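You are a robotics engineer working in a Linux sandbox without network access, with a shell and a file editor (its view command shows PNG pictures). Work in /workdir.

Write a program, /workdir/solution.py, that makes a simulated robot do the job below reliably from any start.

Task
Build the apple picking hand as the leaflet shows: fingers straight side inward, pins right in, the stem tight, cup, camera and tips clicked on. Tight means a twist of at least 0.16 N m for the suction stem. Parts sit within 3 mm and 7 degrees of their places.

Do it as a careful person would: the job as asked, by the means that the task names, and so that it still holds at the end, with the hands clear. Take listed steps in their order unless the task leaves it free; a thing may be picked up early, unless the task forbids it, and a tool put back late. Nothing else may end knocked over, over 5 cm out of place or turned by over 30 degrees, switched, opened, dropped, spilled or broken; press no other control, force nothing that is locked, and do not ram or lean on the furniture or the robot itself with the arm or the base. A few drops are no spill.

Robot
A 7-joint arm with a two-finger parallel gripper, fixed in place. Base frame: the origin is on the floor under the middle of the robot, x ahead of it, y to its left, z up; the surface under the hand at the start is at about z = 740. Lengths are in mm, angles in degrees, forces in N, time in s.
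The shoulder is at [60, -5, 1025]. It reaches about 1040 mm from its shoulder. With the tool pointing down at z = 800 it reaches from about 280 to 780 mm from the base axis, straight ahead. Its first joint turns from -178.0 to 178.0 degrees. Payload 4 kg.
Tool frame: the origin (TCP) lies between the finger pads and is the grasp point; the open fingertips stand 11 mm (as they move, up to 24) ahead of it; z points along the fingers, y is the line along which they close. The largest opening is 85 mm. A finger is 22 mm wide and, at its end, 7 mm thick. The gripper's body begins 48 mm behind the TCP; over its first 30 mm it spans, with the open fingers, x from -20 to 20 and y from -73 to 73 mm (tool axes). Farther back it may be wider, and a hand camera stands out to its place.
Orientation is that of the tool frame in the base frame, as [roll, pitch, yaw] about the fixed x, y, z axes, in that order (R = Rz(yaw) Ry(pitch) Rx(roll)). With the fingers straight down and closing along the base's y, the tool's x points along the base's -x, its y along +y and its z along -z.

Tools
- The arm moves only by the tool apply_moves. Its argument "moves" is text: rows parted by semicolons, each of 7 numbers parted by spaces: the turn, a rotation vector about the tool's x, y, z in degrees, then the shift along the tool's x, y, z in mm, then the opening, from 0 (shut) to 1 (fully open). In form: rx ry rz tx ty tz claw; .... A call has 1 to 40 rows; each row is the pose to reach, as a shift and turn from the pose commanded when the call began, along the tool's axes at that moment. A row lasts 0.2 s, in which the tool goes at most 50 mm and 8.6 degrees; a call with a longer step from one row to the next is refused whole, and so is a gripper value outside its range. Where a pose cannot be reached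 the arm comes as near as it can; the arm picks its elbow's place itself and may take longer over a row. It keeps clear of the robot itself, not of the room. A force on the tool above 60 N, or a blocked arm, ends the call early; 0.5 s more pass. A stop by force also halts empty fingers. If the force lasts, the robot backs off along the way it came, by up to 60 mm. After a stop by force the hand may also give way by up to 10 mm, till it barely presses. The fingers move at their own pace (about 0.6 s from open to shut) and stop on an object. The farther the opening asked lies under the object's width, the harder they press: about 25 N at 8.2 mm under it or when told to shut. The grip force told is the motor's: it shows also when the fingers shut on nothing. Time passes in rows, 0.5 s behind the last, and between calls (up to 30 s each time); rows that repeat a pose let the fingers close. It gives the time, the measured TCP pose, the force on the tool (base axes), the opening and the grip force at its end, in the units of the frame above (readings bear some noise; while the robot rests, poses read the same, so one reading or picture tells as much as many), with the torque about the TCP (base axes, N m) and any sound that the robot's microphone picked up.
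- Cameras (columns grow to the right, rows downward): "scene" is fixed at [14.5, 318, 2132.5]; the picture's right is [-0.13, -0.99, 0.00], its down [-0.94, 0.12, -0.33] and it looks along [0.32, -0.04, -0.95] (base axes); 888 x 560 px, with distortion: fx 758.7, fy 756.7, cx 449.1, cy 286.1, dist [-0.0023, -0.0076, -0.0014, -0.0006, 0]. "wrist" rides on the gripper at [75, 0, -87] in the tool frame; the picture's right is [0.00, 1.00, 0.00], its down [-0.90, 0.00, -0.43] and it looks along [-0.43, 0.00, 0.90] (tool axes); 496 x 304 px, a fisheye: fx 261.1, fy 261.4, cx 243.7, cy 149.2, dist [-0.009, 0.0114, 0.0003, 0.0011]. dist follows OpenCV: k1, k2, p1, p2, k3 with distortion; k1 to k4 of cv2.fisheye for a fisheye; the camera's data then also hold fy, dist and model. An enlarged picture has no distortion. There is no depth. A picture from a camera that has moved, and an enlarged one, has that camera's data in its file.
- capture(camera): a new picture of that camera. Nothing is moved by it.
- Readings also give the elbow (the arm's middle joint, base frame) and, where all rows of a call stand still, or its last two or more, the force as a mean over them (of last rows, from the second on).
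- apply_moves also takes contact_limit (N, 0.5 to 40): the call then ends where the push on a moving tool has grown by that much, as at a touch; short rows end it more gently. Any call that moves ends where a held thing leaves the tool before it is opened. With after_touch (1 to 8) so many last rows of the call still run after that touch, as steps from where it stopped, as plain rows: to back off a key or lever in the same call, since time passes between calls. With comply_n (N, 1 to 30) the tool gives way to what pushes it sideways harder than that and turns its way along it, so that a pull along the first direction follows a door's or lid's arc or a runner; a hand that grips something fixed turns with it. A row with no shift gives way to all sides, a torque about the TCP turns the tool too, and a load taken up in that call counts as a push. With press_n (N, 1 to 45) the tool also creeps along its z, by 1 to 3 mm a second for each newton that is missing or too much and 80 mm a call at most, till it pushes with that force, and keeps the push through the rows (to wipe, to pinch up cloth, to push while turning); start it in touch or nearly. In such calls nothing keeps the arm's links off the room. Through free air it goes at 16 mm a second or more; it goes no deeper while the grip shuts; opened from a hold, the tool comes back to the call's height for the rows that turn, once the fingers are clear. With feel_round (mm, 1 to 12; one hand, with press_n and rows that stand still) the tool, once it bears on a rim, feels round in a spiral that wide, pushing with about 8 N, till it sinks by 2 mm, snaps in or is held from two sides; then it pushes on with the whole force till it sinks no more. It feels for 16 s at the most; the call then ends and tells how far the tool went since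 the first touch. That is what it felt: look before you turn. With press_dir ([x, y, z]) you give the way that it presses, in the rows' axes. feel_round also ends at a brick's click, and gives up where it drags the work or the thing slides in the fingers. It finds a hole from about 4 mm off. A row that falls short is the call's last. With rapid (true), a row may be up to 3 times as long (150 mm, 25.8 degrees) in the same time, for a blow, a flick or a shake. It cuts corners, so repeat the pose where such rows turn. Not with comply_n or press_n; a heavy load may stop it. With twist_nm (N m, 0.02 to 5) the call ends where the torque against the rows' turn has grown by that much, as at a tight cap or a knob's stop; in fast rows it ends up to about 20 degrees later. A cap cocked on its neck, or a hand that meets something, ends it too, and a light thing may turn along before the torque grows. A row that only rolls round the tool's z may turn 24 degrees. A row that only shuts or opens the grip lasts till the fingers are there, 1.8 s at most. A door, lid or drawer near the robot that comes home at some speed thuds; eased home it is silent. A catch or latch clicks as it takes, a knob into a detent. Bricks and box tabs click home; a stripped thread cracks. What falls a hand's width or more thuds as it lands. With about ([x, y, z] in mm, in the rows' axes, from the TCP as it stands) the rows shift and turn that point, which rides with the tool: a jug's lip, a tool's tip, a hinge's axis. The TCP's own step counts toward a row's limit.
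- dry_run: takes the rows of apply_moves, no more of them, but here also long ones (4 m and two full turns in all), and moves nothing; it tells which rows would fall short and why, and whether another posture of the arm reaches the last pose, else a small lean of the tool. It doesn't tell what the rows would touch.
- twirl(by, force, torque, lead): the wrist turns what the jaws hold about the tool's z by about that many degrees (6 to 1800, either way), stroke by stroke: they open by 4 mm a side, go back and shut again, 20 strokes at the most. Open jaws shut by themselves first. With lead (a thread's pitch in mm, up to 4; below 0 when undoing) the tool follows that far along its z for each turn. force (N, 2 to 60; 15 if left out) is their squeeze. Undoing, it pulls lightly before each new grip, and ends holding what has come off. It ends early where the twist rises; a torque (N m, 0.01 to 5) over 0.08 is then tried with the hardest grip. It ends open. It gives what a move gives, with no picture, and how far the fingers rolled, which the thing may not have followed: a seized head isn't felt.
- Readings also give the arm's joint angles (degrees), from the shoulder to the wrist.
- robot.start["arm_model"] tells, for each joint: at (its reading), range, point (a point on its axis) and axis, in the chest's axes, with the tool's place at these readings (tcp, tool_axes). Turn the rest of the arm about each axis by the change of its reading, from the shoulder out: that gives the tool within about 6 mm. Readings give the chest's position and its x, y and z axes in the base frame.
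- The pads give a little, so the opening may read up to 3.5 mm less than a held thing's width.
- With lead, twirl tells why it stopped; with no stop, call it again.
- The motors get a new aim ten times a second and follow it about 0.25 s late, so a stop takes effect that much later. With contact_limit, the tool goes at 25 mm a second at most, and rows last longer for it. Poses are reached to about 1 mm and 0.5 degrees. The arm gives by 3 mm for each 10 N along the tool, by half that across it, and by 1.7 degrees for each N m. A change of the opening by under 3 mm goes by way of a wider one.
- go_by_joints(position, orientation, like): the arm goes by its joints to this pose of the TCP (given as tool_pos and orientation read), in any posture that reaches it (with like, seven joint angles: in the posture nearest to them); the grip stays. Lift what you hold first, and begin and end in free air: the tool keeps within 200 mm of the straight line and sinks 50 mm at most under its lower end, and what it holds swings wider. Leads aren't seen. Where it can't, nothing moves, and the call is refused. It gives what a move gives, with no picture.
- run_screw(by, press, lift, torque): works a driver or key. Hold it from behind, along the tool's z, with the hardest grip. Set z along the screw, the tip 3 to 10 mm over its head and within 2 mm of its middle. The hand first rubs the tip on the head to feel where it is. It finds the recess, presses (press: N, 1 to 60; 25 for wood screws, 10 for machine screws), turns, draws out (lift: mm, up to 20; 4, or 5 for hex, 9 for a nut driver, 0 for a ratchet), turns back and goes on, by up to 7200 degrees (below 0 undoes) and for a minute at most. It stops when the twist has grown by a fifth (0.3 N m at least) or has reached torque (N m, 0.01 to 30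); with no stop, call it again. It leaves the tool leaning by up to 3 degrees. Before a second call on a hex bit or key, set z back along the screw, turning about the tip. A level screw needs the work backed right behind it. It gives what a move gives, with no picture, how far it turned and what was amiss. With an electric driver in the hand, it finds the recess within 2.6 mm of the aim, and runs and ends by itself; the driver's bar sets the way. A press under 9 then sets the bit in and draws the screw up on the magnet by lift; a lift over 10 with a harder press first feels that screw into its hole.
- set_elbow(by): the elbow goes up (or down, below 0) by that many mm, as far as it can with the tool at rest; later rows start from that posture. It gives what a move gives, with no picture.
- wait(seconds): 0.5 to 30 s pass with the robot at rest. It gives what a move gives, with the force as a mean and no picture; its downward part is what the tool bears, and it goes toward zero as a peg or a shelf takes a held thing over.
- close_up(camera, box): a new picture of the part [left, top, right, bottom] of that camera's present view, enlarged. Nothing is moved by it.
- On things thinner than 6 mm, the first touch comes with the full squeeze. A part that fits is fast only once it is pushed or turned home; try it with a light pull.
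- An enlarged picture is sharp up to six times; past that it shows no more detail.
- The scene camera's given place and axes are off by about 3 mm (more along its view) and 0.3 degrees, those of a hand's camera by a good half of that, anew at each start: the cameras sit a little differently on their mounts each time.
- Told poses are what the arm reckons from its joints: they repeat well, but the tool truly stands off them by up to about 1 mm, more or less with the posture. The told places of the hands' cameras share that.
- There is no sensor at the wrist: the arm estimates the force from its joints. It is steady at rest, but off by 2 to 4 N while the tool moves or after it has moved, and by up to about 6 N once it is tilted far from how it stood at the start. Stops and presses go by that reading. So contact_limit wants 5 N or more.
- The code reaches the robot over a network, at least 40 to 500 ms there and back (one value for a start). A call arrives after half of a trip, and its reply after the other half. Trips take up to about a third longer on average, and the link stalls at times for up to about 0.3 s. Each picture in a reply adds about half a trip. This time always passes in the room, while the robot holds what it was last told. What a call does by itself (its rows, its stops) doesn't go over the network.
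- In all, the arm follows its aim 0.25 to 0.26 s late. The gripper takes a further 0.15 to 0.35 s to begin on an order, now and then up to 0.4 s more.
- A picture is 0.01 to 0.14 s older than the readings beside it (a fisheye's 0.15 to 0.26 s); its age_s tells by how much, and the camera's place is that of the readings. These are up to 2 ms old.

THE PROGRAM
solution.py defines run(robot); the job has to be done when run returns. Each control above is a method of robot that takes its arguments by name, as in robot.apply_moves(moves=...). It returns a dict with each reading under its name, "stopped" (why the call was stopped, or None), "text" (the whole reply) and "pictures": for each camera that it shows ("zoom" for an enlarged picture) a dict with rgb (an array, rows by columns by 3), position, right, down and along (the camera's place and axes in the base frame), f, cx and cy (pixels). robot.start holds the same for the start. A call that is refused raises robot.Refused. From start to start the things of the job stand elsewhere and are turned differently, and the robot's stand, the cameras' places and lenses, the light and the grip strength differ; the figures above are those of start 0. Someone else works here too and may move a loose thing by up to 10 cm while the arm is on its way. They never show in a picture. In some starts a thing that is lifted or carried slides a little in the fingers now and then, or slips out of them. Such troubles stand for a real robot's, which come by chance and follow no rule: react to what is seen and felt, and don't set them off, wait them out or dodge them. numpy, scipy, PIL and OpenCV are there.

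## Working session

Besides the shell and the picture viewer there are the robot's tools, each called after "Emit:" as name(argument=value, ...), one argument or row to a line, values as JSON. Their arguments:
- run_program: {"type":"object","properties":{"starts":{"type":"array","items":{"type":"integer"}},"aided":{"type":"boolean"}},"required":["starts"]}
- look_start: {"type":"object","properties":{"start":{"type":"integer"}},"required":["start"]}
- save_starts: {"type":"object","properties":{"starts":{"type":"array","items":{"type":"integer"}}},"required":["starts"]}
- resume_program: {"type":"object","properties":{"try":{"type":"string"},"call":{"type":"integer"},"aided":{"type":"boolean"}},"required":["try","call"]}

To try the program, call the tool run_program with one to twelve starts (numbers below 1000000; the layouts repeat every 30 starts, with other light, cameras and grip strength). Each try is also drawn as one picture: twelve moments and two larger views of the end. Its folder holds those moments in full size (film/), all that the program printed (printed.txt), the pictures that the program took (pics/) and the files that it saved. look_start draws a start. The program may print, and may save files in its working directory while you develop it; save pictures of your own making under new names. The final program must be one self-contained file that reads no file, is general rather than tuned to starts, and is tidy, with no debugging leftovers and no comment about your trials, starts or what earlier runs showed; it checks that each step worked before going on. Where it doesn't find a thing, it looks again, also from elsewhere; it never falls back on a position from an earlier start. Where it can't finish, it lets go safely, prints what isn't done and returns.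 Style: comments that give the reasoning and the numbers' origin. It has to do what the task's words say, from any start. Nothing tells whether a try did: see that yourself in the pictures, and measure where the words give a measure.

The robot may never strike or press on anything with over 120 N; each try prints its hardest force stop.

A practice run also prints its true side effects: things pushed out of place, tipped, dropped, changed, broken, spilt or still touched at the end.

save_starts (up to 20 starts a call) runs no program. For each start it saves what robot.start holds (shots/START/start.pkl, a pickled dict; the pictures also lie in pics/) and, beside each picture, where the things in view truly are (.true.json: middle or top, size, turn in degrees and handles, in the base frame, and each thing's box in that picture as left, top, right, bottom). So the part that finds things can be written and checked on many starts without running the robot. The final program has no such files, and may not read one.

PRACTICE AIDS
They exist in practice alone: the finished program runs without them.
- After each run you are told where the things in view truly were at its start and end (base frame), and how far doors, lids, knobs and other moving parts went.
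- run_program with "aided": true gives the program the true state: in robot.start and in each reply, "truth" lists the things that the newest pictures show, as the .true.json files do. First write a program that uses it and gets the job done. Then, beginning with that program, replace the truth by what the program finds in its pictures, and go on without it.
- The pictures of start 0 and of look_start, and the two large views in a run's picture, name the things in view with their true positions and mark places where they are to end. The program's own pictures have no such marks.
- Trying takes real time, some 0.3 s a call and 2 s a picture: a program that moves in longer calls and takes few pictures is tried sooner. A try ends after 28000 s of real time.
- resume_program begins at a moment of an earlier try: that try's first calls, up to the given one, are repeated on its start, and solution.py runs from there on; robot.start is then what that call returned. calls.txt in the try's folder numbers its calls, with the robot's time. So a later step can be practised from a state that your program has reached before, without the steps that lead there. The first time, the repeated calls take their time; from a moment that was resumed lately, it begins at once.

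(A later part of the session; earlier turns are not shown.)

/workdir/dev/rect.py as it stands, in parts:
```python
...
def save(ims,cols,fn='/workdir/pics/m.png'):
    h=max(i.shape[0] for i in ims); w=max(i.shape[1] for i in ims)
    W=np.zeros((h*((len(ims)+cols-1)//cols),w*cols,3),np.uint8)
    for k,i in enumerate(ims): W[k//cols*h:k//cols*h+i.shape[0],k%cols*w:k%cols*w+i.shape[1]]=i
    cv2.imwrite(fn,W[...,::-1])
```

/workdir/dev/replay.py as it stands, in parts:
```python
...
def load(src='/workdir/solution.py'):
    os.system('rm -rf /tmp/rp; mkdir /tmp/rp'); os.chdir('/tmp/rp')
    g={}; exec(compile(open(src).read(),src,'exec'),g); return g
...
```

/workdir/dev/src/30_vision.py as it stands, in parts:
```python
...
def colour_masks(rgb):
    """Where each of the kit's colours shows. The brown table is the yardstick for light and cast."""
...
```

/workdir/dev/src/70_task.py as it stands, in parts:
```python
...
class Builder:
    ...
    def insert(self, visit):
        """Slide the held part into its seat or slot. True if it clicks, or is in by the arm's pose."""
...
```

View /workdir/pics/m.png

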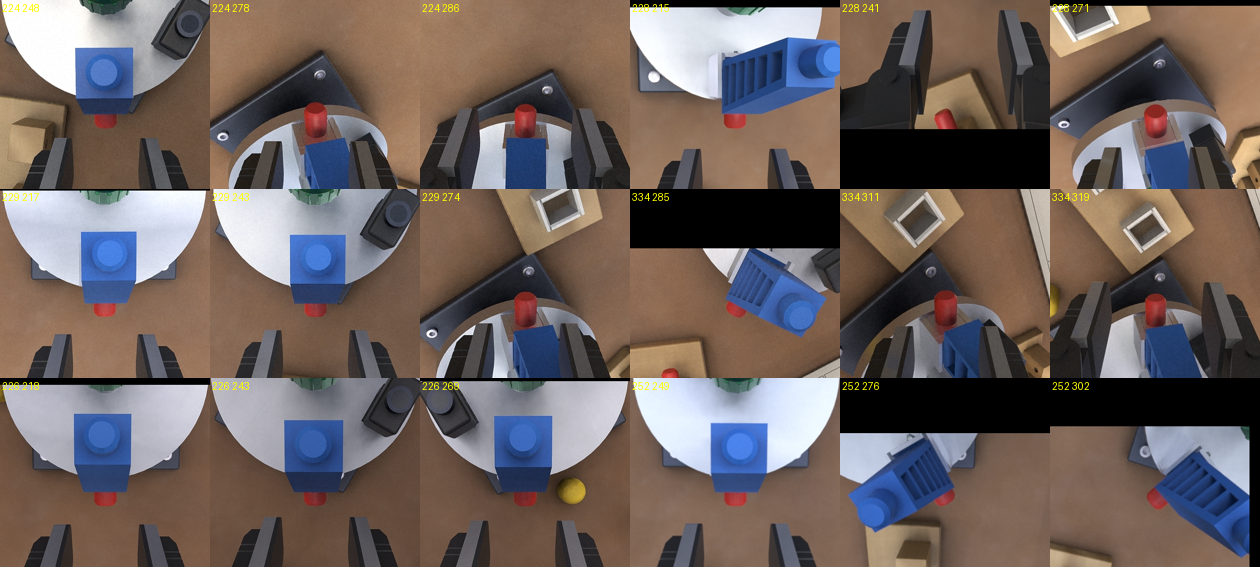

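View /workdir/runs/043_start228/pics/241_zoom.png

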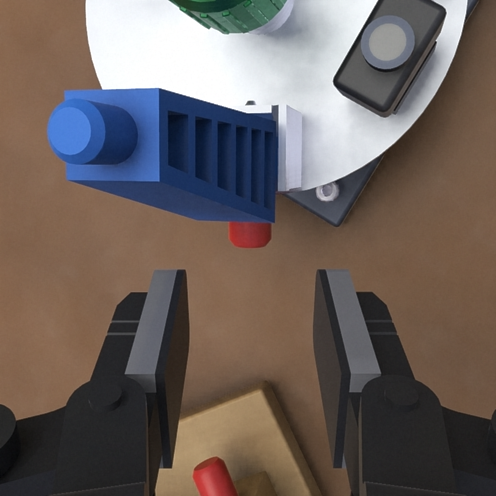

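Emit:
run_program(
  starts=[240,241,243,245,246,247,249,250,251,253,262,268],
)

```text
start 240: the program ran to its end; ended at 716 s after 340 calls; force stops 0; side effects: none; picture: runs/044_start240/film.png
truly, at the start (base frame, mm): picker finger middle [519.0, 498.0, 805.0], turned -92.0 degrees; locking pin middle [586.0, 164.0, 774.0], turned -61.0 degrees; picker finger middle [517.0, 448.0, 805.0], turned -92.0 degrees; locking pin middle [610.0, 120.0, 774.0], turned -61.0 degrees; picker finger middle [515.0, 398.0, 805.0], turned -92.0 degrees; locking pin middle [634.0, 76.0, 774.0], turned -61.0 degrees; air filter middle [492.0, -91.0, 753.0], turned -81.0 degrees; finger tip middle [455.0, 357.0, 752.0], turned 74.0 degrees; finger tip middle [349.0, 472.0, 752.0], turned 50.0 degrees; finger tip middle [444.0, 593.0, 752.0], turned 154.0 degrees; suction stem middle [476.0, 182.0, 758.0], turned 55.0 degrees; suction cup middle [452.0, 13.0, 759.0], turned 34.0 degrees; camera module middle [615.0, -27.0, 757.0], turned 41.0 degrees; finger holder middle [518.0, 454.0, 754.0], turned -92.0 degrees
truly, at the end (base frame, mm): picker finger middle [576.0, 356.0, 845.0], turned 60.0 degrees; locking pin middle [497.0, 311.0, 802.0], turned -91.0 degrees; picker finger middle [497.0, 310.0, 845.0], turned 180.0 degrees; locking pin middle [577.0, 264.0, 802.0], turned 30.0 degrees; picker finger middle [576.0, 264.0, 845.0], turned -60.0 degrees; locking pin middle [577.0, 356.0, 802.0], turned 153.0 degrees; finger tip middle [573.0, 350.0, 899.0], turned 45.0 degrees; finger tip middle [504.0, 310.0, 899.0], turned 50.0 degrees; finger tip middle [573.0, 270.0, 899.0], turned 105.0 degrees; suction stem middle [550.0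, 310.0, 835.0], turned 55.0 degrees; suction cup middle [550.0, 310.0, 861.0], turned 37.0 degrees; camera module middle [595.0, 311.0, 811.0], turned 90.0 degrees; leaflet middle [794.0, 180.0, 873.0], turned -93.0 degrees; pin holder middle [606.0, 118.0, 762.0], turned -61.0 degrees; finger holder middle [517.0, 454.0, 754.0], turned -93.0 degrees; camera holder middle [550.0, -20.0, 752.0], turned -90.0 degrees
Trying again, since the arm stopped in row 13: the held thing left the tool.
Trying again, since the suction cup slipped out of the fingers.
Trying again, since the arm stopped in row 7: the held thing left the tool.
Trying again, since the finger tip slipped out of the fingers.
The hand is built.

start 241: the program ran to its end; ended at 723 s after 339 calls; force stops 0; side effects: none; picture: runs/044_start241/film.png
truly, at the start (base frame, mm): picker finger middle [745.0, 477.0, 805.0], turned -121.0 degrees; locking pin middle [708.0, 101.0, 774.0], turned -90.0 degrees; picker finger middle [720.0, 434.0, 805.0], turned -121.0 degrees; locking pin middle [708.0, 51.0, 774.0], turned -90.0 degrees; picker finger middle [694.0, 391.0, 805.0], turned -121.0 degrees; locking pin middle [708.0, 1.0, 774.0], turned -90.0 degrees; air filter middle [588.0, -69.0, 753.0], turned 170.0 degrees; finger tip middle [561.0, 213.0, 752.0], turned 62.0 degrees; finger tip middle [436.0, 259.0, 752.0], turned 105.0 degrees; finger tip middle [588.0, 458.0, 752.0], turned -95.0 degrees; suction stem middle [479.0, 128.0, 758.0], turned -105.0 degrees; suction cup middle [558.0, 65.0, 759.0], turned -101.0 degrees; camera module middle [767.0, 106.0, 757.0], turned -29.0 degrees; camera holder middle [650.0, -120.0, 752.0], turned -90.0 degrees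; pin holder middle [703.0, 51.0, 762.0], turned -90.0 degrees
truly, at the end (base frame, mm): picker finger middle [598.0, 210.0, 845.0], turned -180.0 degrees; locking pin middle [677.0, 256.0, 802.0], turned 150.0 degrees; picker finger middle [676.0, 165.0, 845.0], turned -60.0 degrees; locking pin middle [676.0, 164.0, 802.0], turned 29.0 degrees; picker finger middle [676.0, 256.0, 845.0], turned 60.0 degrees; locking pin middle [597.0, 211.0, 802.0], turned -90.0 degrees; finger tip middle [673.0, 250.0, 899.0], turned 62.0 degrees; finger tip middle [604.0, 210.0, 899.0], turned 104.0 degrees; finger tip middle [673.0, 170.0, 899.0], turned -125.0 degrees; suction stem middle [650.0, 210.0, 835.0], turned -101.0 degrees; suction cup middle [650.0, 210.0, 861.0], turned -102.0 degrees; camera module middle [695.0, 211.0, 811.0], turned -90.0 degrees; pin holder middle [703.0, 52.0, 762.0], turned -90.0 degrees; leaflet middle [914.0, 211.0, 873.0], turned -91.0 degrees; finger holder middle [723.0, 440.0, 754.0], turned -121.0 degrees; camera holder middle [650.0, -120.0, 752.0], turned -90.0 degrees
The hand is built.

start 243: the program ran to its end; ended at 622 s after 297 calls; force stops 0; side effects: none; picture: runs/044_start243/film.png
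truly, at the start (base frame, mm): picker finger middle [576.0, 495.0, 805.0], turned -103.0 degrees; locking pin middle [586.0, 116.0, 774.0], turned -82.0 degrees; picker finger middle [564.0, 446.0, 805.0], turned -103.0 degrees; locking pin middle [593.0, 67.0, 774.0], turned -82.0 degrees; picker finger middle [553.0, 397.0, 805.0], turned -103.0 degrees; locking pin middle [600.0, 17.0, 774.0], turned -82.0 degrees; air filter middle [517.0, 344.0, 753.0], turned -1.0 degrees; finger tip middle [401.0, 291.0, 752.0], turned 78.0 degrees; finger tip middle [359.0, 350.0, 752.0], turned 110.0 degrees; finger tip middle [406.0, 389.0, 752.0], turned -84.0 degrees; suction stem middle [457.0, 104.0, 758.0], turned -34.0 degrees; suction cup middle [450.0, 30.0, 759.0], turned -99.0 degrees; camera module middle [685.0, -5.0, 757.0], turned -116.0 degrees; camera holder middle [550.0, -120.0, 752.0], turned -90.0 degrees; pin holder middle [588.0, 66.0, 762.0], turned -82.0 degrees
truly, at the end (base frame, mm): picker finger middle [576.0, 256.0, 845.0], turned 60.0 degrees; locking pin middle [577.0, 164.0, 802.0], turned 31.0 degrees; picker finger middle [497.0, 210.0, 845.0], turned -180.0 degrees; locking pin middle [497.0, 210.0, 802.0], turned -90.0 degrees; picker finger middle [576.0, 165.0, 845.0], turned -60.0 degrees; locking pin middle [576.0, 257.0, 802.0], turned 151.0 degrees; finger tip middle [573.0, 250.0, 899.0], turned 78.0 degrees; finger tip middle [504.0, 210.0, 899.0], turned 110.0 degrees; finger tip middle [573.0, 171.0, 899.0], turned -83.0 degrees; suction stem middle [550.0, 210.0, 835.0], turned -35.0 degrees; suction cup middle [550.0, 210.0, 861.0], turned -98.0 degrees; camera module middle [595.0, 211.0, 811.0], turned -89.0 degrees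; pin holder middle [589.0, 67.0, 762.0], turned -82.0 degrees; leaflet middle [817.0, 319.0, 873.0], turned -95.0 degrees; finger holder middle [566.0, 452.0, 754.0], turned -103.0 degrees; camera holder middle [550.0, -120.0, 752.0], turned -90.0 degrees
The hand is built.

start 245: the program ran to its end; ended at 726 s after 314 calls; force stops 0; side effects: none; picture: runs/044_start245/film.png
truly, at the start (base frame, mm): picker finger middle [620.0, 375.0, 805.0], turned -75.0 degrees; locking pin middle [599.0, -28.0, 774.0], turned -67.0 degrees; picker finger middle [633.0, 327.0, 805.0], turned -75.0 degrees; locking pin middle [619.0, -73.0, 774.0], turned -67.0 degrees; picker finger middle [646.0, 278.0, 805.0], turned -75.0 degrees; locking pin middle [639.0, -119.0, 774.0], turned -67.0 degrees; air filter middle [469.0, 12.0, 753.0], turned 55.0 degrees; finger tip middle [519.0, 8.0, 752.0], turned 39.0 degrees; finger tip middle [546.0, 196.0, 752.0], turned -19.0 degrees; finger tip middle [513.0, 322.0, 752.0], turned 172.0 degrees; suction stem middle [358.0, 59.0, 758.0], turned 23.0 degrees; suction cup middle [443.0, -91.0, 759.0], turned -119.0 degrees; camera module middle [441.0, 84.0, 757.0], turned 105.0 degrees; finger holder middle [631.0, 333.0, 754.0], turned -75.0 degrees; leaflet middle [819.0, 110.0, 873.0], turned -89.0 degrees; pin holder middle [615.0, -75.0, 762.0], turned -67.0 degrees
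truly, at the end (base frame, mm): picker finger middle [576.0, 156.0, 845.0], turned 60.0 degrees; locking pin middle [497.0, 111.0, 802.0], turned -92.0 degrees; picker finger middle [498.0, 110.0, 845.0], turned 180.0 degrees; locking pin middle [577.0, 64.0, 802.0], turned 30.0 degrees; picker finger middle [576.0, 65.0, 845.0], turned -60.0 degrees; locking pin middle [576.0, 157.0, 802.0], turned 151.0 degrees; finger tip middle [573.0, 150.0, 899.0], turned 39.0 degrees; finger tip middle [504.0, 110.0, 899.0], turned -20.0 degrees; finger tip middle [573.0, 70.0, 899.0], turned 172.0 degrees; suction stem middle [550.0, 110.0, 835.0], turned 23.0 degrees; suction cup middle [550.0, 110.0, 861.0], turned -119.0 degrees; camera module middle [595.0, 111.0, 811.0], turned -90.0 degrees; pin holder middle [614.0, -75.0, 762.0], turned -67.0 degrees; leaflet middle [819.0, 110.0, 873.0], turned -89.0 degrees; finger holder middle [631.0, 333.0, 754.0], turned -76.0 degrees; camera holder middle [550.0, -220.0, 752.0], turned -90.0 degrees
The hand is built.

start 246: the program ran to its end; ended at 751 s after 324 calls; force stops 0; side effects: none; picture: runs/044_start246/film.png
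truly, at the start (base frame, mm): picker finger middle [647.0, 421.0, 805.0], turned -109.0 degrees; locking pin middle [564.0, 69.0, 774.0], turned -54.0 degrees; picker finger middle [630.0, 373.0, 805.0], turned -109.0 degrees; locking pin middle [594.0, 29.0, 774.0], turned -54.0 degrees; picker finger middle [614.0, 326.0, 805.0], turned -109.0 degrees; locking pin middle [623.0, -11.0, 774.0], turned -54.0 degrees; air filter middle [417.0, 193.0, 753.0], turned 91.0 degrees; finger tip middle [401.0, 307.0, 752.0], turned -35.0 degrees; finger tip middle [521.0, 355.0, 752.0], turned 19.0 degrees; finger tip middle [515.0, 417.0, 752.0], turned 26.0 degrees; suction stem middle [407.0, 76.0, 758.0], turned 88.0 degrees; suction cup middle [346.0, -78.0, 759.0], turned 46.0 degrees; camera module middle [615.0, -160.0, 757.0], turned -133.0 degrees; finger holder middle [633.0, 380.0, 754.0], turned -109.0 degrees; pin holder middle [590.0, 26.0, 762.0], turned -54.0 degrees; leaflet middle [831.0, 211.0, 873.0], turned -99.0 degrees
truly, at the end (base frame, mm): picker finger middle [577.0, 205.0, 845.0], turned 60.0 degrees; locking pin middle [497.0, 160.0, 802.0], turned -90.0 degrees; picker finger middle [497.0, 160.0, 845.0], turned 180.0 degrees; locking pin middle [577.0, 113.0, 802.0], turned 30.0 degrees; picker finger middle [576.0, 115.0, 845.0], turned -60.0 degrees; locking pin middle [576.0, 206.0, 802.0], turned 151.0 degrees; finger tip middle [573.0, 200.0, 899.0], turned -34.0 degrees; finger tip middle [573.0, 120.0, 899.0], turned 19.0 degrees; finger tip middle [504.0, 160.0, 899.0], turned 26.0 degrees; suction stem middle [550.0, 160.0, 835.0], turned 86.0 degrees; suction cup middle [550.0, 160.0, 861.0], turned 46.0 degrees; camera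 module middle [595.0, 160.0, 812.0], turned -90.0 degrees; pin holder middle [589.0, 26.0, 762.0], turned -54.0 degrees; finger holder middle [633.0, 380.0, 754.0], turned -109.0 degrees; leaflet middle [831.0, 211.0, 873.0], turned -99.0 degrees; camera holder middle [550.0, -170.0, 752.0], turned -90.0 degrees
The hand is built.

start 247: the program ran to its end; ended at 794 s after 323 calls; force stops 0; side effects: none; picture: runs/044_start247/film.png
truly, at the start (base frame, mm): picker finger middle [716.0, 243.0, 805.0], turned -65.0 degrees; locking pin middle [695.0, -101.0, 774.0], turned -84.0 degrees; picker finger middle [738.0, 198.0, 805.0], turned -65.0 degrees; locking pin middle [701.0, -151.0, 774.0], turned -84.0 degrees; picker finger middle [759.0, 153.0, 805.0], turned -65.0 degrees; locking pin middle [706.0, -201.0, 774.0], turned -84.0 degrees; air filter middle [661.0, -18.0, 753.0], turned -83.0 degrees; finger tip middle [570.0, 223.0, 752.0], turned 123.0 degrees; finger tip middle [508.0, 119.0, 752.0], turned -90.0 degrees; finger tip middle [573.0, 150.0, 752.0], turned -47.0 degrees; suction stem middle [738.0, 28.0, 758.0], turned -90.0 degrees; suction cup middle [615.0, -120.0, 759.0], turned -80.0 degrees; camera module middle [549.0, -34.0, 757.0], turned 43.0 degrees
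truly, at the end (base frame, mm): picker finger middle [676.0, 15.0, 845.0], turned -60.0 degrees; locking pin middle [597.0, 61.0, 802.0], turned -90.0 degrees; picker finger middle [598.0, 60.0, 845.0], turned -180.0 degrees; locking pin middle [677.0, 14.0, 802.0], turned 30.0 degrees; picker finger middle [676.0, 106.0, 845.0], turned 60.0 degrees; locking pin middle [676.0, 107.0, 802.0], turned -29.0 degrees; finger tip middle [604.0, 60.0, 899.0], turned 123.0 degrees; finger tip middle [673.0, 100.0, 899.0], turned -90.0 degrees; finger tip middle [673.0, 20.0, 899.0], turned -46.0 degrees; suction stem middle [650.0, 60.0, 835.0], turned -78.0 degrees; suction cup middle [650.0, 60.0, 861.0], turned -50.0 degrees; camera module middle [695.0, 61.0, 811.0], turned 90.0 degrees; finger holder middle [735.0, 204.0, 754.0], turned -65.0 degrees; pin holder middle [695.0, -151.0, 762.0], turned -84.0 degrees; leaflet middle [924.0, 55.0, 873.0], turned -93.0 degrees; camera holder middle [650.0, -270.0, 752.0], turned -90.0 degrees
Trying again, since the jaws did not close on the pin.
The hand is built.

start 249: the program ran to its end; ended at 936 s after 400 calls; force stops 0; side effects: none; picture: runs/044_start249/film.png
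truly, at the start (base frame, mm): picker finger middle [706.0, 474.0, 805.0], turned -97.0 degrees; locking pin middle [695.0, 101.0, 774.0], turned -93.0 degrees; picker finger middle [700.0, 424.0, 805.0], turned -97.0 degrees; locking pin middle [692.0, 51.0, 774.0], turned -93.0 degrees; picker finger middle [694.0, 375.0, 805.0], turned -97.0 degrees; locking pin middle [689.0, 1.0, 774.0], turned -93.0 degrees; air filter middle [514.0, 315.0, 753.0], turned 143.0 degrees; finger tip middle [618.0, 104.0, 752.0], turned -12.0 degrees; finger tip middle [665.0, 291.0, 752.0], turned 175.0 degrees; finger tip middle [626.0, 335.0, 752.0], turned -76.0 degrees; suction stem middle [532.0, 138.0, 758.0], turned 160.0 degrees; suction cup middle [561.0, 43.0, 759.0], turned -79.0 degrees; camera module middle [774.0, 55.0, 757.0], turned -144.0 degrees; camera holder middle [650.0, -120.0, 752.0], turned -90.0 degrees; pin holder middle [687.0, 51.0, 762.0], turned -93.0 degrees
truly, at the end (base frame, mm): picker finger middle [597.0, 211.0, 845.0], turned -180.0 degrees; locking pin middle [676.0, 256.0, 802.0], turned 150.0 degrees; picker finger middle [676.0, 165.0, 845.0], turned -60.0 degrees; locking pin middle [677.0, 164.0, 802.0], turned 29.0 degrees; picker finger middle [677.0, 256.0, 845.0], turned 60.0 degrees; locking pin middle [597.0, 211.0, 802.0], turned -90.0 degrees; finger tip middle [604.0, 211.0, 899.0], turned -6.0 degrees; finger tip middle [673.0, 250.0, 899.0], turned -170.0 degrees; finger tip middle [673.0, 171.0, 899.0], turned -76.0 degrees; suction stem middle [650.0, 210.0, 835.0], turned 164.0 degrees; suction cup middle [650.0, 210.0, 861.0], turned -79.0 degrees; camera module middle [695.0, 211.0, 811.0], turned 90.0 degrees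; leaflet middle [887.0, 305.0, 873.0], turned -83.0 degrees; finger holder middle [701.0, 431.0, 754.0], turned -97.0 degrees; pin holder middle [687.0, 52.0, 762.0], turned -94.0 degrees
Trying again, since the arm stopped in row 4: the held thing left the tool.
The hand is built.

start 250: the program ran to its end; ended at 681 s after 304 calls; force stops 0; side effects: none; picture: runs/044_start250/film.png
truly, at the start (base frame, mm): picker finger middle [706.0, 193.0, 805.0], turned -95.0 degrees; locking pin middle [712.0, -196.0, 774.0], turned -83.0 degrees; picker finger middle [702.0, 144.0, 805.0], turned -95.0 degrees; locking pin middle [718.0, -246.0, 774.0], turned -83.0 degrees; picker finger middle [698.0, 94.0, 805.0], turned -95.0 degrees; locking pin middle [725.0, -295.0, 774.0], turned -83.0 degrees; air filter middle [655.0, 27.0, 753.0], turned -26.0 degrees; finger tip middle [617.0, 39.0, 752.0], turned 50.0 degrees; finger tip middle [552.0, -17.0, 752.0], turned 110.0 degrees; finger tip middle [596.0, 114.0, 752.0], turned -80.0 degrees; suction stem middle [512.0, -129.0, 758.0], turned 44.0 degrees; suction cup middle [584.0, -339.0, 759.0], turned -62.0 degrees; camera module middle [491.0, -340.0, 757.0], turned 70.0 degrees
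truly, at the end (base frame, mm): picker finger middle [626.0, -135.0, 845.0], turned -60.0 degrees; locking pin middle [547.0, -90.0, 802.0], turned -91.0 degrees; picker finger middle [626.0, -45.0, 845.0], turned 60.0 degrees; locking pin middle [626.0, -44.0, 802.0], turned 151.0 degrees; picker finger middle [548.0, -90.0, 845.0], turned -180.0 degrees; locking pin middle [627.0, -136.0, 802.0], turned 29.0 degrees; finger tip middle [623.0, -130.0, 899.0], turned 34.0 degrees; finger tip middle [623.0, -50.0, 899.0], turned 110.0 degrees; finger tip middle [554.0, -90.0, 899.0], turned -94.0 degrees; suction stem middle [600.0, -90.0, 835.0], turned 51.0 degrees; suction cup middle [600.0, -90.0, 861.0], turned -62.0 degrees; camera module middle [645.0, -90.0, 811.0], turned 90.0 degrees; pin holder middle [713.0, -246.0, 762.0], turned -83.0 degrees; leaflet middle [911.0, -116.0, 873.0], turned -92.0 degrees; finger holder middle [702.0, 150.0, 754.0], turned -95.0 degrees; camera holder middle [600.0, -420.0, 752.0], turned -90.0 degrees
The hand is built.

start 251: the program ran to its end; ended at 681 s after 324 calls; force stops 0; side effects: none; picture: runs/044_start251/film.png
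truly, at the start (base frame, mm): picker finger middle [626.0, 495.0, 805.0], turned -76.0 degrees; locking pin middle [643.0, 61.0, 774.0], turned -92.0 degrees; picker finger middle [638.0, 447.0, 805.0], turned -76.0 degrees; locking pin middle [642.0, 11.0, 774.0], turned -92.0 degrees; picker finger middle [650.0, 398.0, 805.0], turned -76.0 degrees; locking pin middle [640.0, -39.0, 774.0], turned -92.0 degrees; air filter middle [650.0, 123.0, 753.0], turned 68.0 degrees; finger tip middle [556.0, 133.0, 752.0], turned -77.0 degrees; finger tip middle [633.0, 325.0, 752.0], turned -3.0 degrees; finger tip middle [406.0, 342.0, 752.0], turned -124.0 degrees; suction stem middle [464.0, 109.0, 758.0], turned 176.0 degrees; suction cup middle [529.0, -49.0, 759.0], turned -86.0 degrees; camera module middle [486.0, 54.0, 757.0], turned 1.0 degrees
truly, at the end (base frame, mm): picker finger middle [547.0, 210.0, 845.0], turned -180.0 degrees; locking pin middle [626.0, 257.0, 802.0], turned 151.0 degrees; picker finger middle [626.0, 256.0, 845.0], turned 60.0 degrees; picker finger middle [626.0, 165.0, 845.0], turned -60.0 degrees; locking pin middle [547.0, 211.0, 802.0], turned -90.0 degrees; finger tip middle [623.0, 170.0, 899.0], turned -78.0 degrees; finger tip middle [554.0, 210.0, 899.0], turned -2.0 degrees; finger tip middle [623.0, 250.0, 899.0], turned -124.0 degrees; suction stem middle [600.0, 210.0, 835.0], turned 177.0 degrees; suction cup middle [600.0, 210.0, 861.0], turned -87.0 degrees; camera module middle [645.0, 211.0, 811.0], turned 90.0 degrees; leaflet middle [814.0, 182.0, 873.0], turned -85.0 degrees; pin holder middle [638.0, 11.0, 762.0], turned -92.0 degrees; finger holder middle [637.0, 453.0, 754.0], turned -76.0 degrees;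 camera holder middle [600.0, -120.0, 752.0], turned -90.0 degrees
The hand is built.

start 253: the program ran to its end; ended at 757 s after 341 calls; force stops 0; side effects: none; picture: runs/044_start253/film.png
truly, at the start (base frame, mm): picker finger middle [661.0, 373.0, 805.0], turned -60.0 degrees; locking pin middle [698.0, 65.0, 774.0], turned -87.0 degrees; picker finger middle [686.0, 329.0, 805.0], turned -60.0 degrees; locking pin middle [701.0, 16.0, 774.0], turned -87.0 degrees; picker finger middle [710.0, 286.0, 805.0], turned -60.0 degrees; locking pin middle [704.0, -34.0, 774.0], turned -87.0 degrees; air filter middle [638.0, 86.0, 753.0], turned 72.0 degrees; finger tip middle [565.0, 216.0, 752.0], turned 99.0 degrees; finger tip middle [458.0, 179.0, 752.0], turned 77.0 degrees; finger tip middle [457.0, 248.0, 752.0], turned -13.0 degrees; suction stem middle [448.0, 48.0, 758.0], turned 56.0 degrees; suction cup middle [547.0, 27.0, 759.0], turned -96.0 degrees; camera module middle [613.0, -217.0, 757.0], turned 149.0 degrees
truly, at the end (base frame, mm): picker finger middle [597.0, 160.0, 845.0], turned 180.0 degrees; locking pin middle [677.0, 114.0, 802.0], turned 28.0 degrees; picker finger middle [677.0, 114.0, 845.0], turned -60.0 degrees; picker finger middle [676.0, 205.0, 845.0], turned 60.0 degrees; locking pin middle [677.0, 206.0, 802.0], turned 152.0 degrees; finger tip middle [673.0, 200.0, 899.0], turned 100.0 degrees; finger tip middle [673.0, 120.0, 899.0], turned 77.0 degrees; finger tip middle [604.0, 160.0, 899.0], turned -11.0 degrees; suction stem middle [650.0, 160.0, 835.0], turned 67.0 degrees; suction cup middle [650.0, 160.0, 861.0], turned -96.0 degrees; camera module middle [695.0, 160.0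, 811.0], turned 90.0 degrees; leaflet middle [898.0, 253.0, 873.0], turned -86.0 degrees; finger holder middle [682.0, 335.0, 754.0], turned -60.0 degrees; pin holder middle [696.0, 15.0, 762.0], turned -87.0 degrees
Trying again, since the suction stem slipped out of the fingers.
Trying again, since the arm stopped in row 17: the held thing left the tool.
Trying again, since the camera slipped out of the fingers.
The hand is built.

start 262: the program ran to its end; ended at 804 s after 306 calls; force stops 0; side effects: none; picture: runs/044_start262/film.png
truly, at the start (base frame, mm): picker finger middle [537.0, 457.0, 805.0], turned -67.0 degrees; locking pin middle [613.0, 2.0, 774.0], turned -77.0 degrees; picker finger middle [556.0, 411.0, 805.0], turned -67.0 degrees; locking pin middle [624.0, -47.0, 774.0], turned -77.0 degrees; picker finger middle [575.0, 365.0, 805.0], turned -67.0 degrees; locking pin middle [635.0, -96.0, 774.0], turned -77.0 degrees; air filter middle [471.0, 40.0, 753.0], turned -58.0 degrees; finger tip middle [642.0, 212.0, 752.0], turned 156.0 degrees; finger tip middle [478.0, 212.0, 752.0], turned -119.0 degrees; finger tip middle [374.0, 367.0, 752.0], turned -84.0 degrees; suction stem middle [476.0, 120.0, 758.0], turned 103.0 degrees; suction cup middle [464.0, -21.0, 759.0], turned -13.0 degrees; camera module middle [518.0, -125.0, 757.0], turned -170.0 degrees; finger holder middle [554.0, 417.0, 754.0], turned -67.0 degrees
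truly, at the end (base frame, mm): picker finger middle [576.0, 205.0, 845.0], turned 60.0 degrees; locking pin middle [497.0, 160.0, 802.0], turned -90.0 degrees; picker finger middle [497.0, 160.0, 845.0], turned -180.0 degrees; locking pin middle [577.0, 114.0, 802.0], turned 30.0 degrees; picker finger middle [576.0, 115.0, 845.0], turned -60.0 degrees; locking pin middle [576.0, 206.0, 802.0], turned 151.0 degrees; finger tip middle [573.0, 120.0, 899.0], turned 156.0 degrees; finger tip middle [504.0, 160.0, 899.0], turned -134.0 degrees; finger tip middle [573.0, 200.0, 899.0], turned -115.0 degrees; suction stem middle [550.0, 160.0, 835.0], turned 112.0 degrees; suction cup middle [550.0, 160.0, 861.0], turned 1.0 degrees; camera module middle [595.0, 160.0, 811.0], turned -90.0 degrees; leaflet middle [794.0, 219.0, 873.0], turned -87.0 degrees; pin holder middle [619.0, -48.0, 762.0], turned -77.0 degrees; camera holder middle [550.0, -170.0, 752.0], turned -90.0 degrees; finger holder middle [554.0, 417.0, 754.0], turned -67.0 degrees
The hand is built.

start 268: the program ran to its end; ended at 792 s after 353 calls; force stops 0; side effects: none; picture: runs/044_start268/film.png
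truly, at the start (base frame, mm): picker finger middle [656.0, 571.0, 805.0], turned -94.0 degrees; locking pin middle [739.0, 187.0, 774.0], turned -97.0 degrees; picker finger middle [653.0, 521.0, 805.0], turned -94.0 degrees; locking pin middle [733.0, 138.0, 774.0], turned -97.0 degrees; picker finger middle [650.0, 471.0, 805.0], turned -94.0 degrees; locking pin middle [727.0, 88.0, 774.0], turned -97.0 degrees; air filter middle [631.0, 404.0, 753.0], turned 84.0 degrees; finger tip middle [587.0, 181.0, 752.0], turned 130.0 degrees; finger tip middle [532.0, 272.0, 752.0], turned -53.0 degrees; finger tip middle [487.0, 462.0, 752.0], turned 169.0 degrees; suction stem middle [629.0, 64.0, 758.0], turned 13.0 degrees; suction cup middle [436.0, 72.0, 759.0], turned 107.0 degrees; camera module middle [700.0, -76.0, 757.0], turned 4.0 degrees; pin holder middle [728.0, 138.0, 762.0], turned -97.0 degrees
truly, at the end (base frame, mm): picker finger middle [598.0, 260.0, 845.0], turned -180.0 degrees; locking pin middle [676.0, 307.0, 802.0], turned 152.0 degrees; picker finger middle [676.0, 215.0, 845.0], turned -60.0 degrees; locking pin middle [677.0, 214.0, 802.0], turned 27.0 degrees; picker finger middle [676.0, 306.0, 845.0], turned 60.0 degrees; finger tip middle [673.0, 300.0, 899.0], turned 130.0 degrees; finger tip middle [604.0, 261.0, 899.0], turned -53.0 degrees; finger tip middle [673.0, 220.0, 899.0], turned 170.0 degrees; suction stem middle [650.0, 260.0, 835.0], turned 11.0 degrees; suction cup middle [650.0, 260.0, 861.0], turned 107.0 degrees; camera module middle [695.0, 261.0, 811.0], turned 90.0 degrees; pin holder middle [728.0, 134.0, 762.0], turned -97.0 degrees; leaflet middle [913.0, 213.0, 873.0], turned -83.0 degrees; camera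 holder middle [650.0, -70.0, 752.0], turned -90.0 degrees; finger holder middle [654.0, 528.0, 754.0], turned -94.0 degrees
The hand is built.
```

```bash
cd /workdir/runs; cat > ../dev/chk.py <<'E'
import sys,glob,json,numpy as np
from PIL import Image, ImageDraw
sys.dont_write_bytecode=True
sys.path.insert(0,'/workdir'); import solution as S
def near(d):
    fs=sorted(glob.glob(d+'/pics/*_zoom.png')); js=[json.load(open(f[:-3]+'json')) for f in fs]
    return [f for f,j in zip(fs,js) if 540<j['f']<620 and j['position'][2]<1500]
def tile(f,box,size):
    t=Image.open(f).convert('RGB').crop(box).resize(size); ImageDraw.Draw(t).text((2,2),f[9:12]+' '+f[-12:-9],fill=(255,255,0)); return np.array(t)
rows=[np.hstack([tile(f,(70,20,426,340),(250,225)) for f in near('044_start%d'%s)[:-6][-5:]]) for s in (247,251,253,268)]
Image.fromarray(np.vstack(rows)).save('/workdir/pics/m.png')
ts=[]
for d in sorted(glob.glob('04[34]_start*')):
    nf=near(d)
    k=next(k for k,f in enumerate(nf) if S.colour_masks(np.array(Image.open(f).convert('RGB')))['green'][230:360,200:290].mean()>0.25)
    ts.append(tile(nf[k-1],(160,110,330,280),(156,156)))
Image.fromarray(np.vstack([np.hstack(ts[k:k+8]) for k in range(0,24,8)])).save('/workdir/pics/m2.png')
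E
python ../dev/chk.py
```

```text
(no output)
```

View /workdir/pics/m.png

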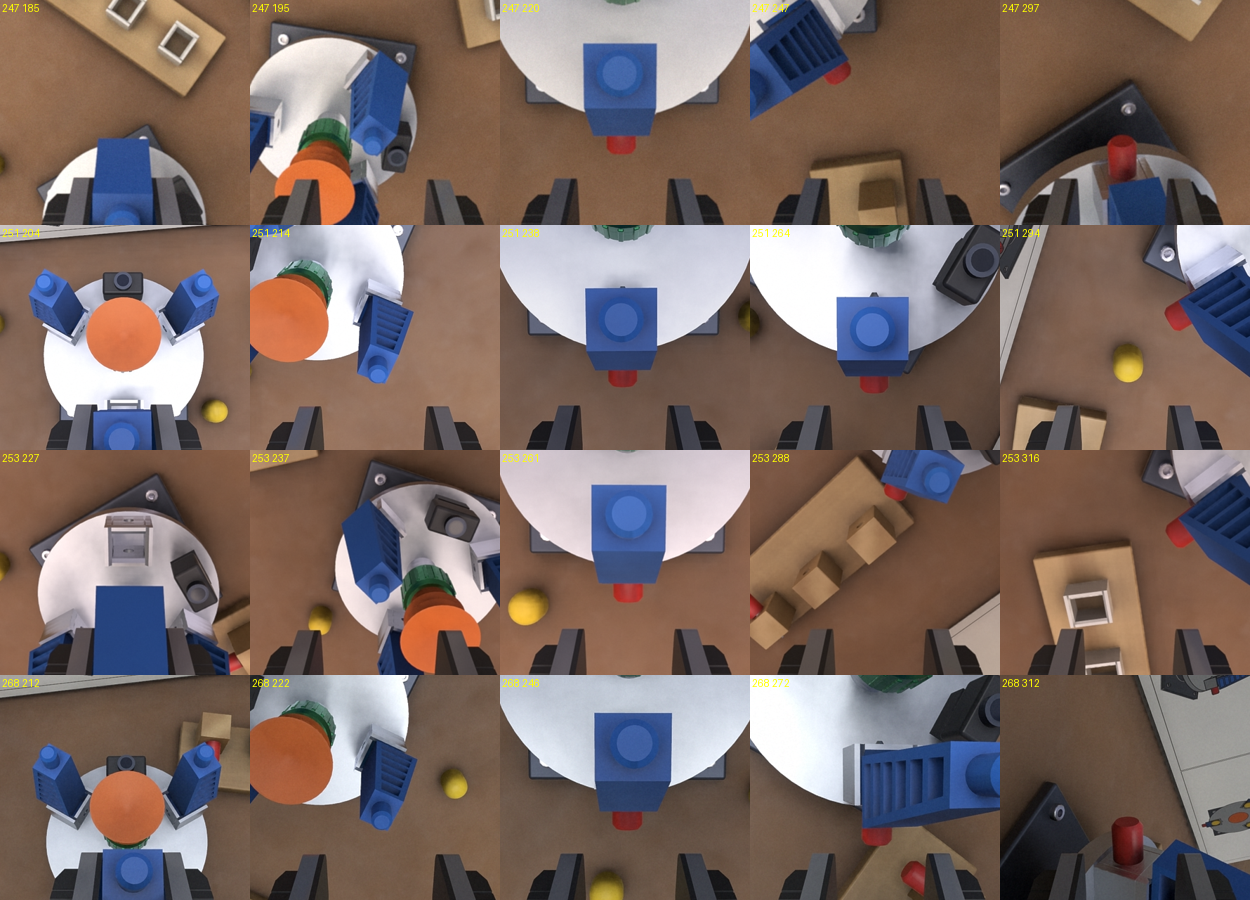

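View /workdir/pics/m2.png

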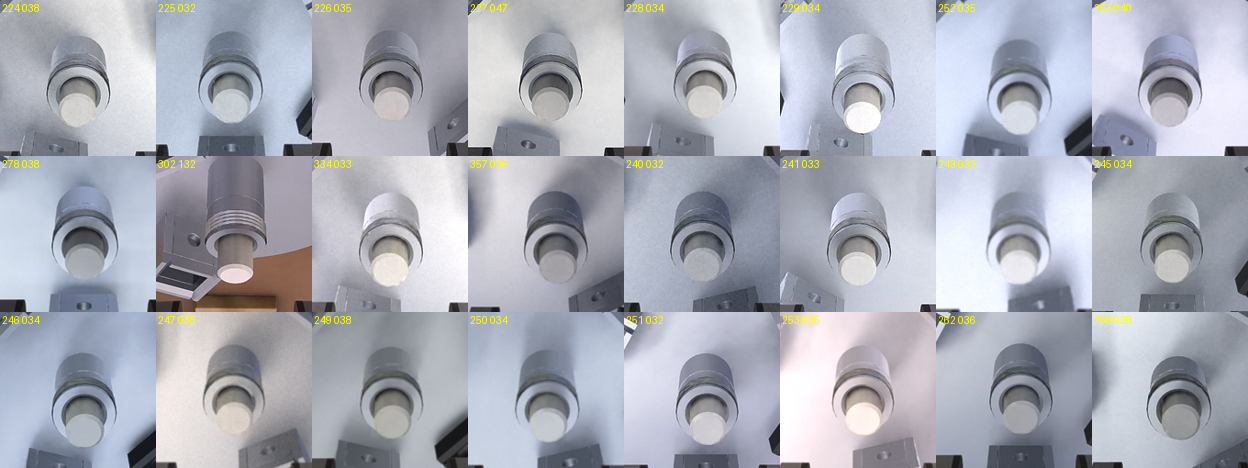

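```bash
cd /workdir; cmp solution.py runs/044_start268/solution.py && cmp solution.py runs/043_start224/solution.py && echo same; wc -l solution.py
```

```text
same
2316 solution.py
```

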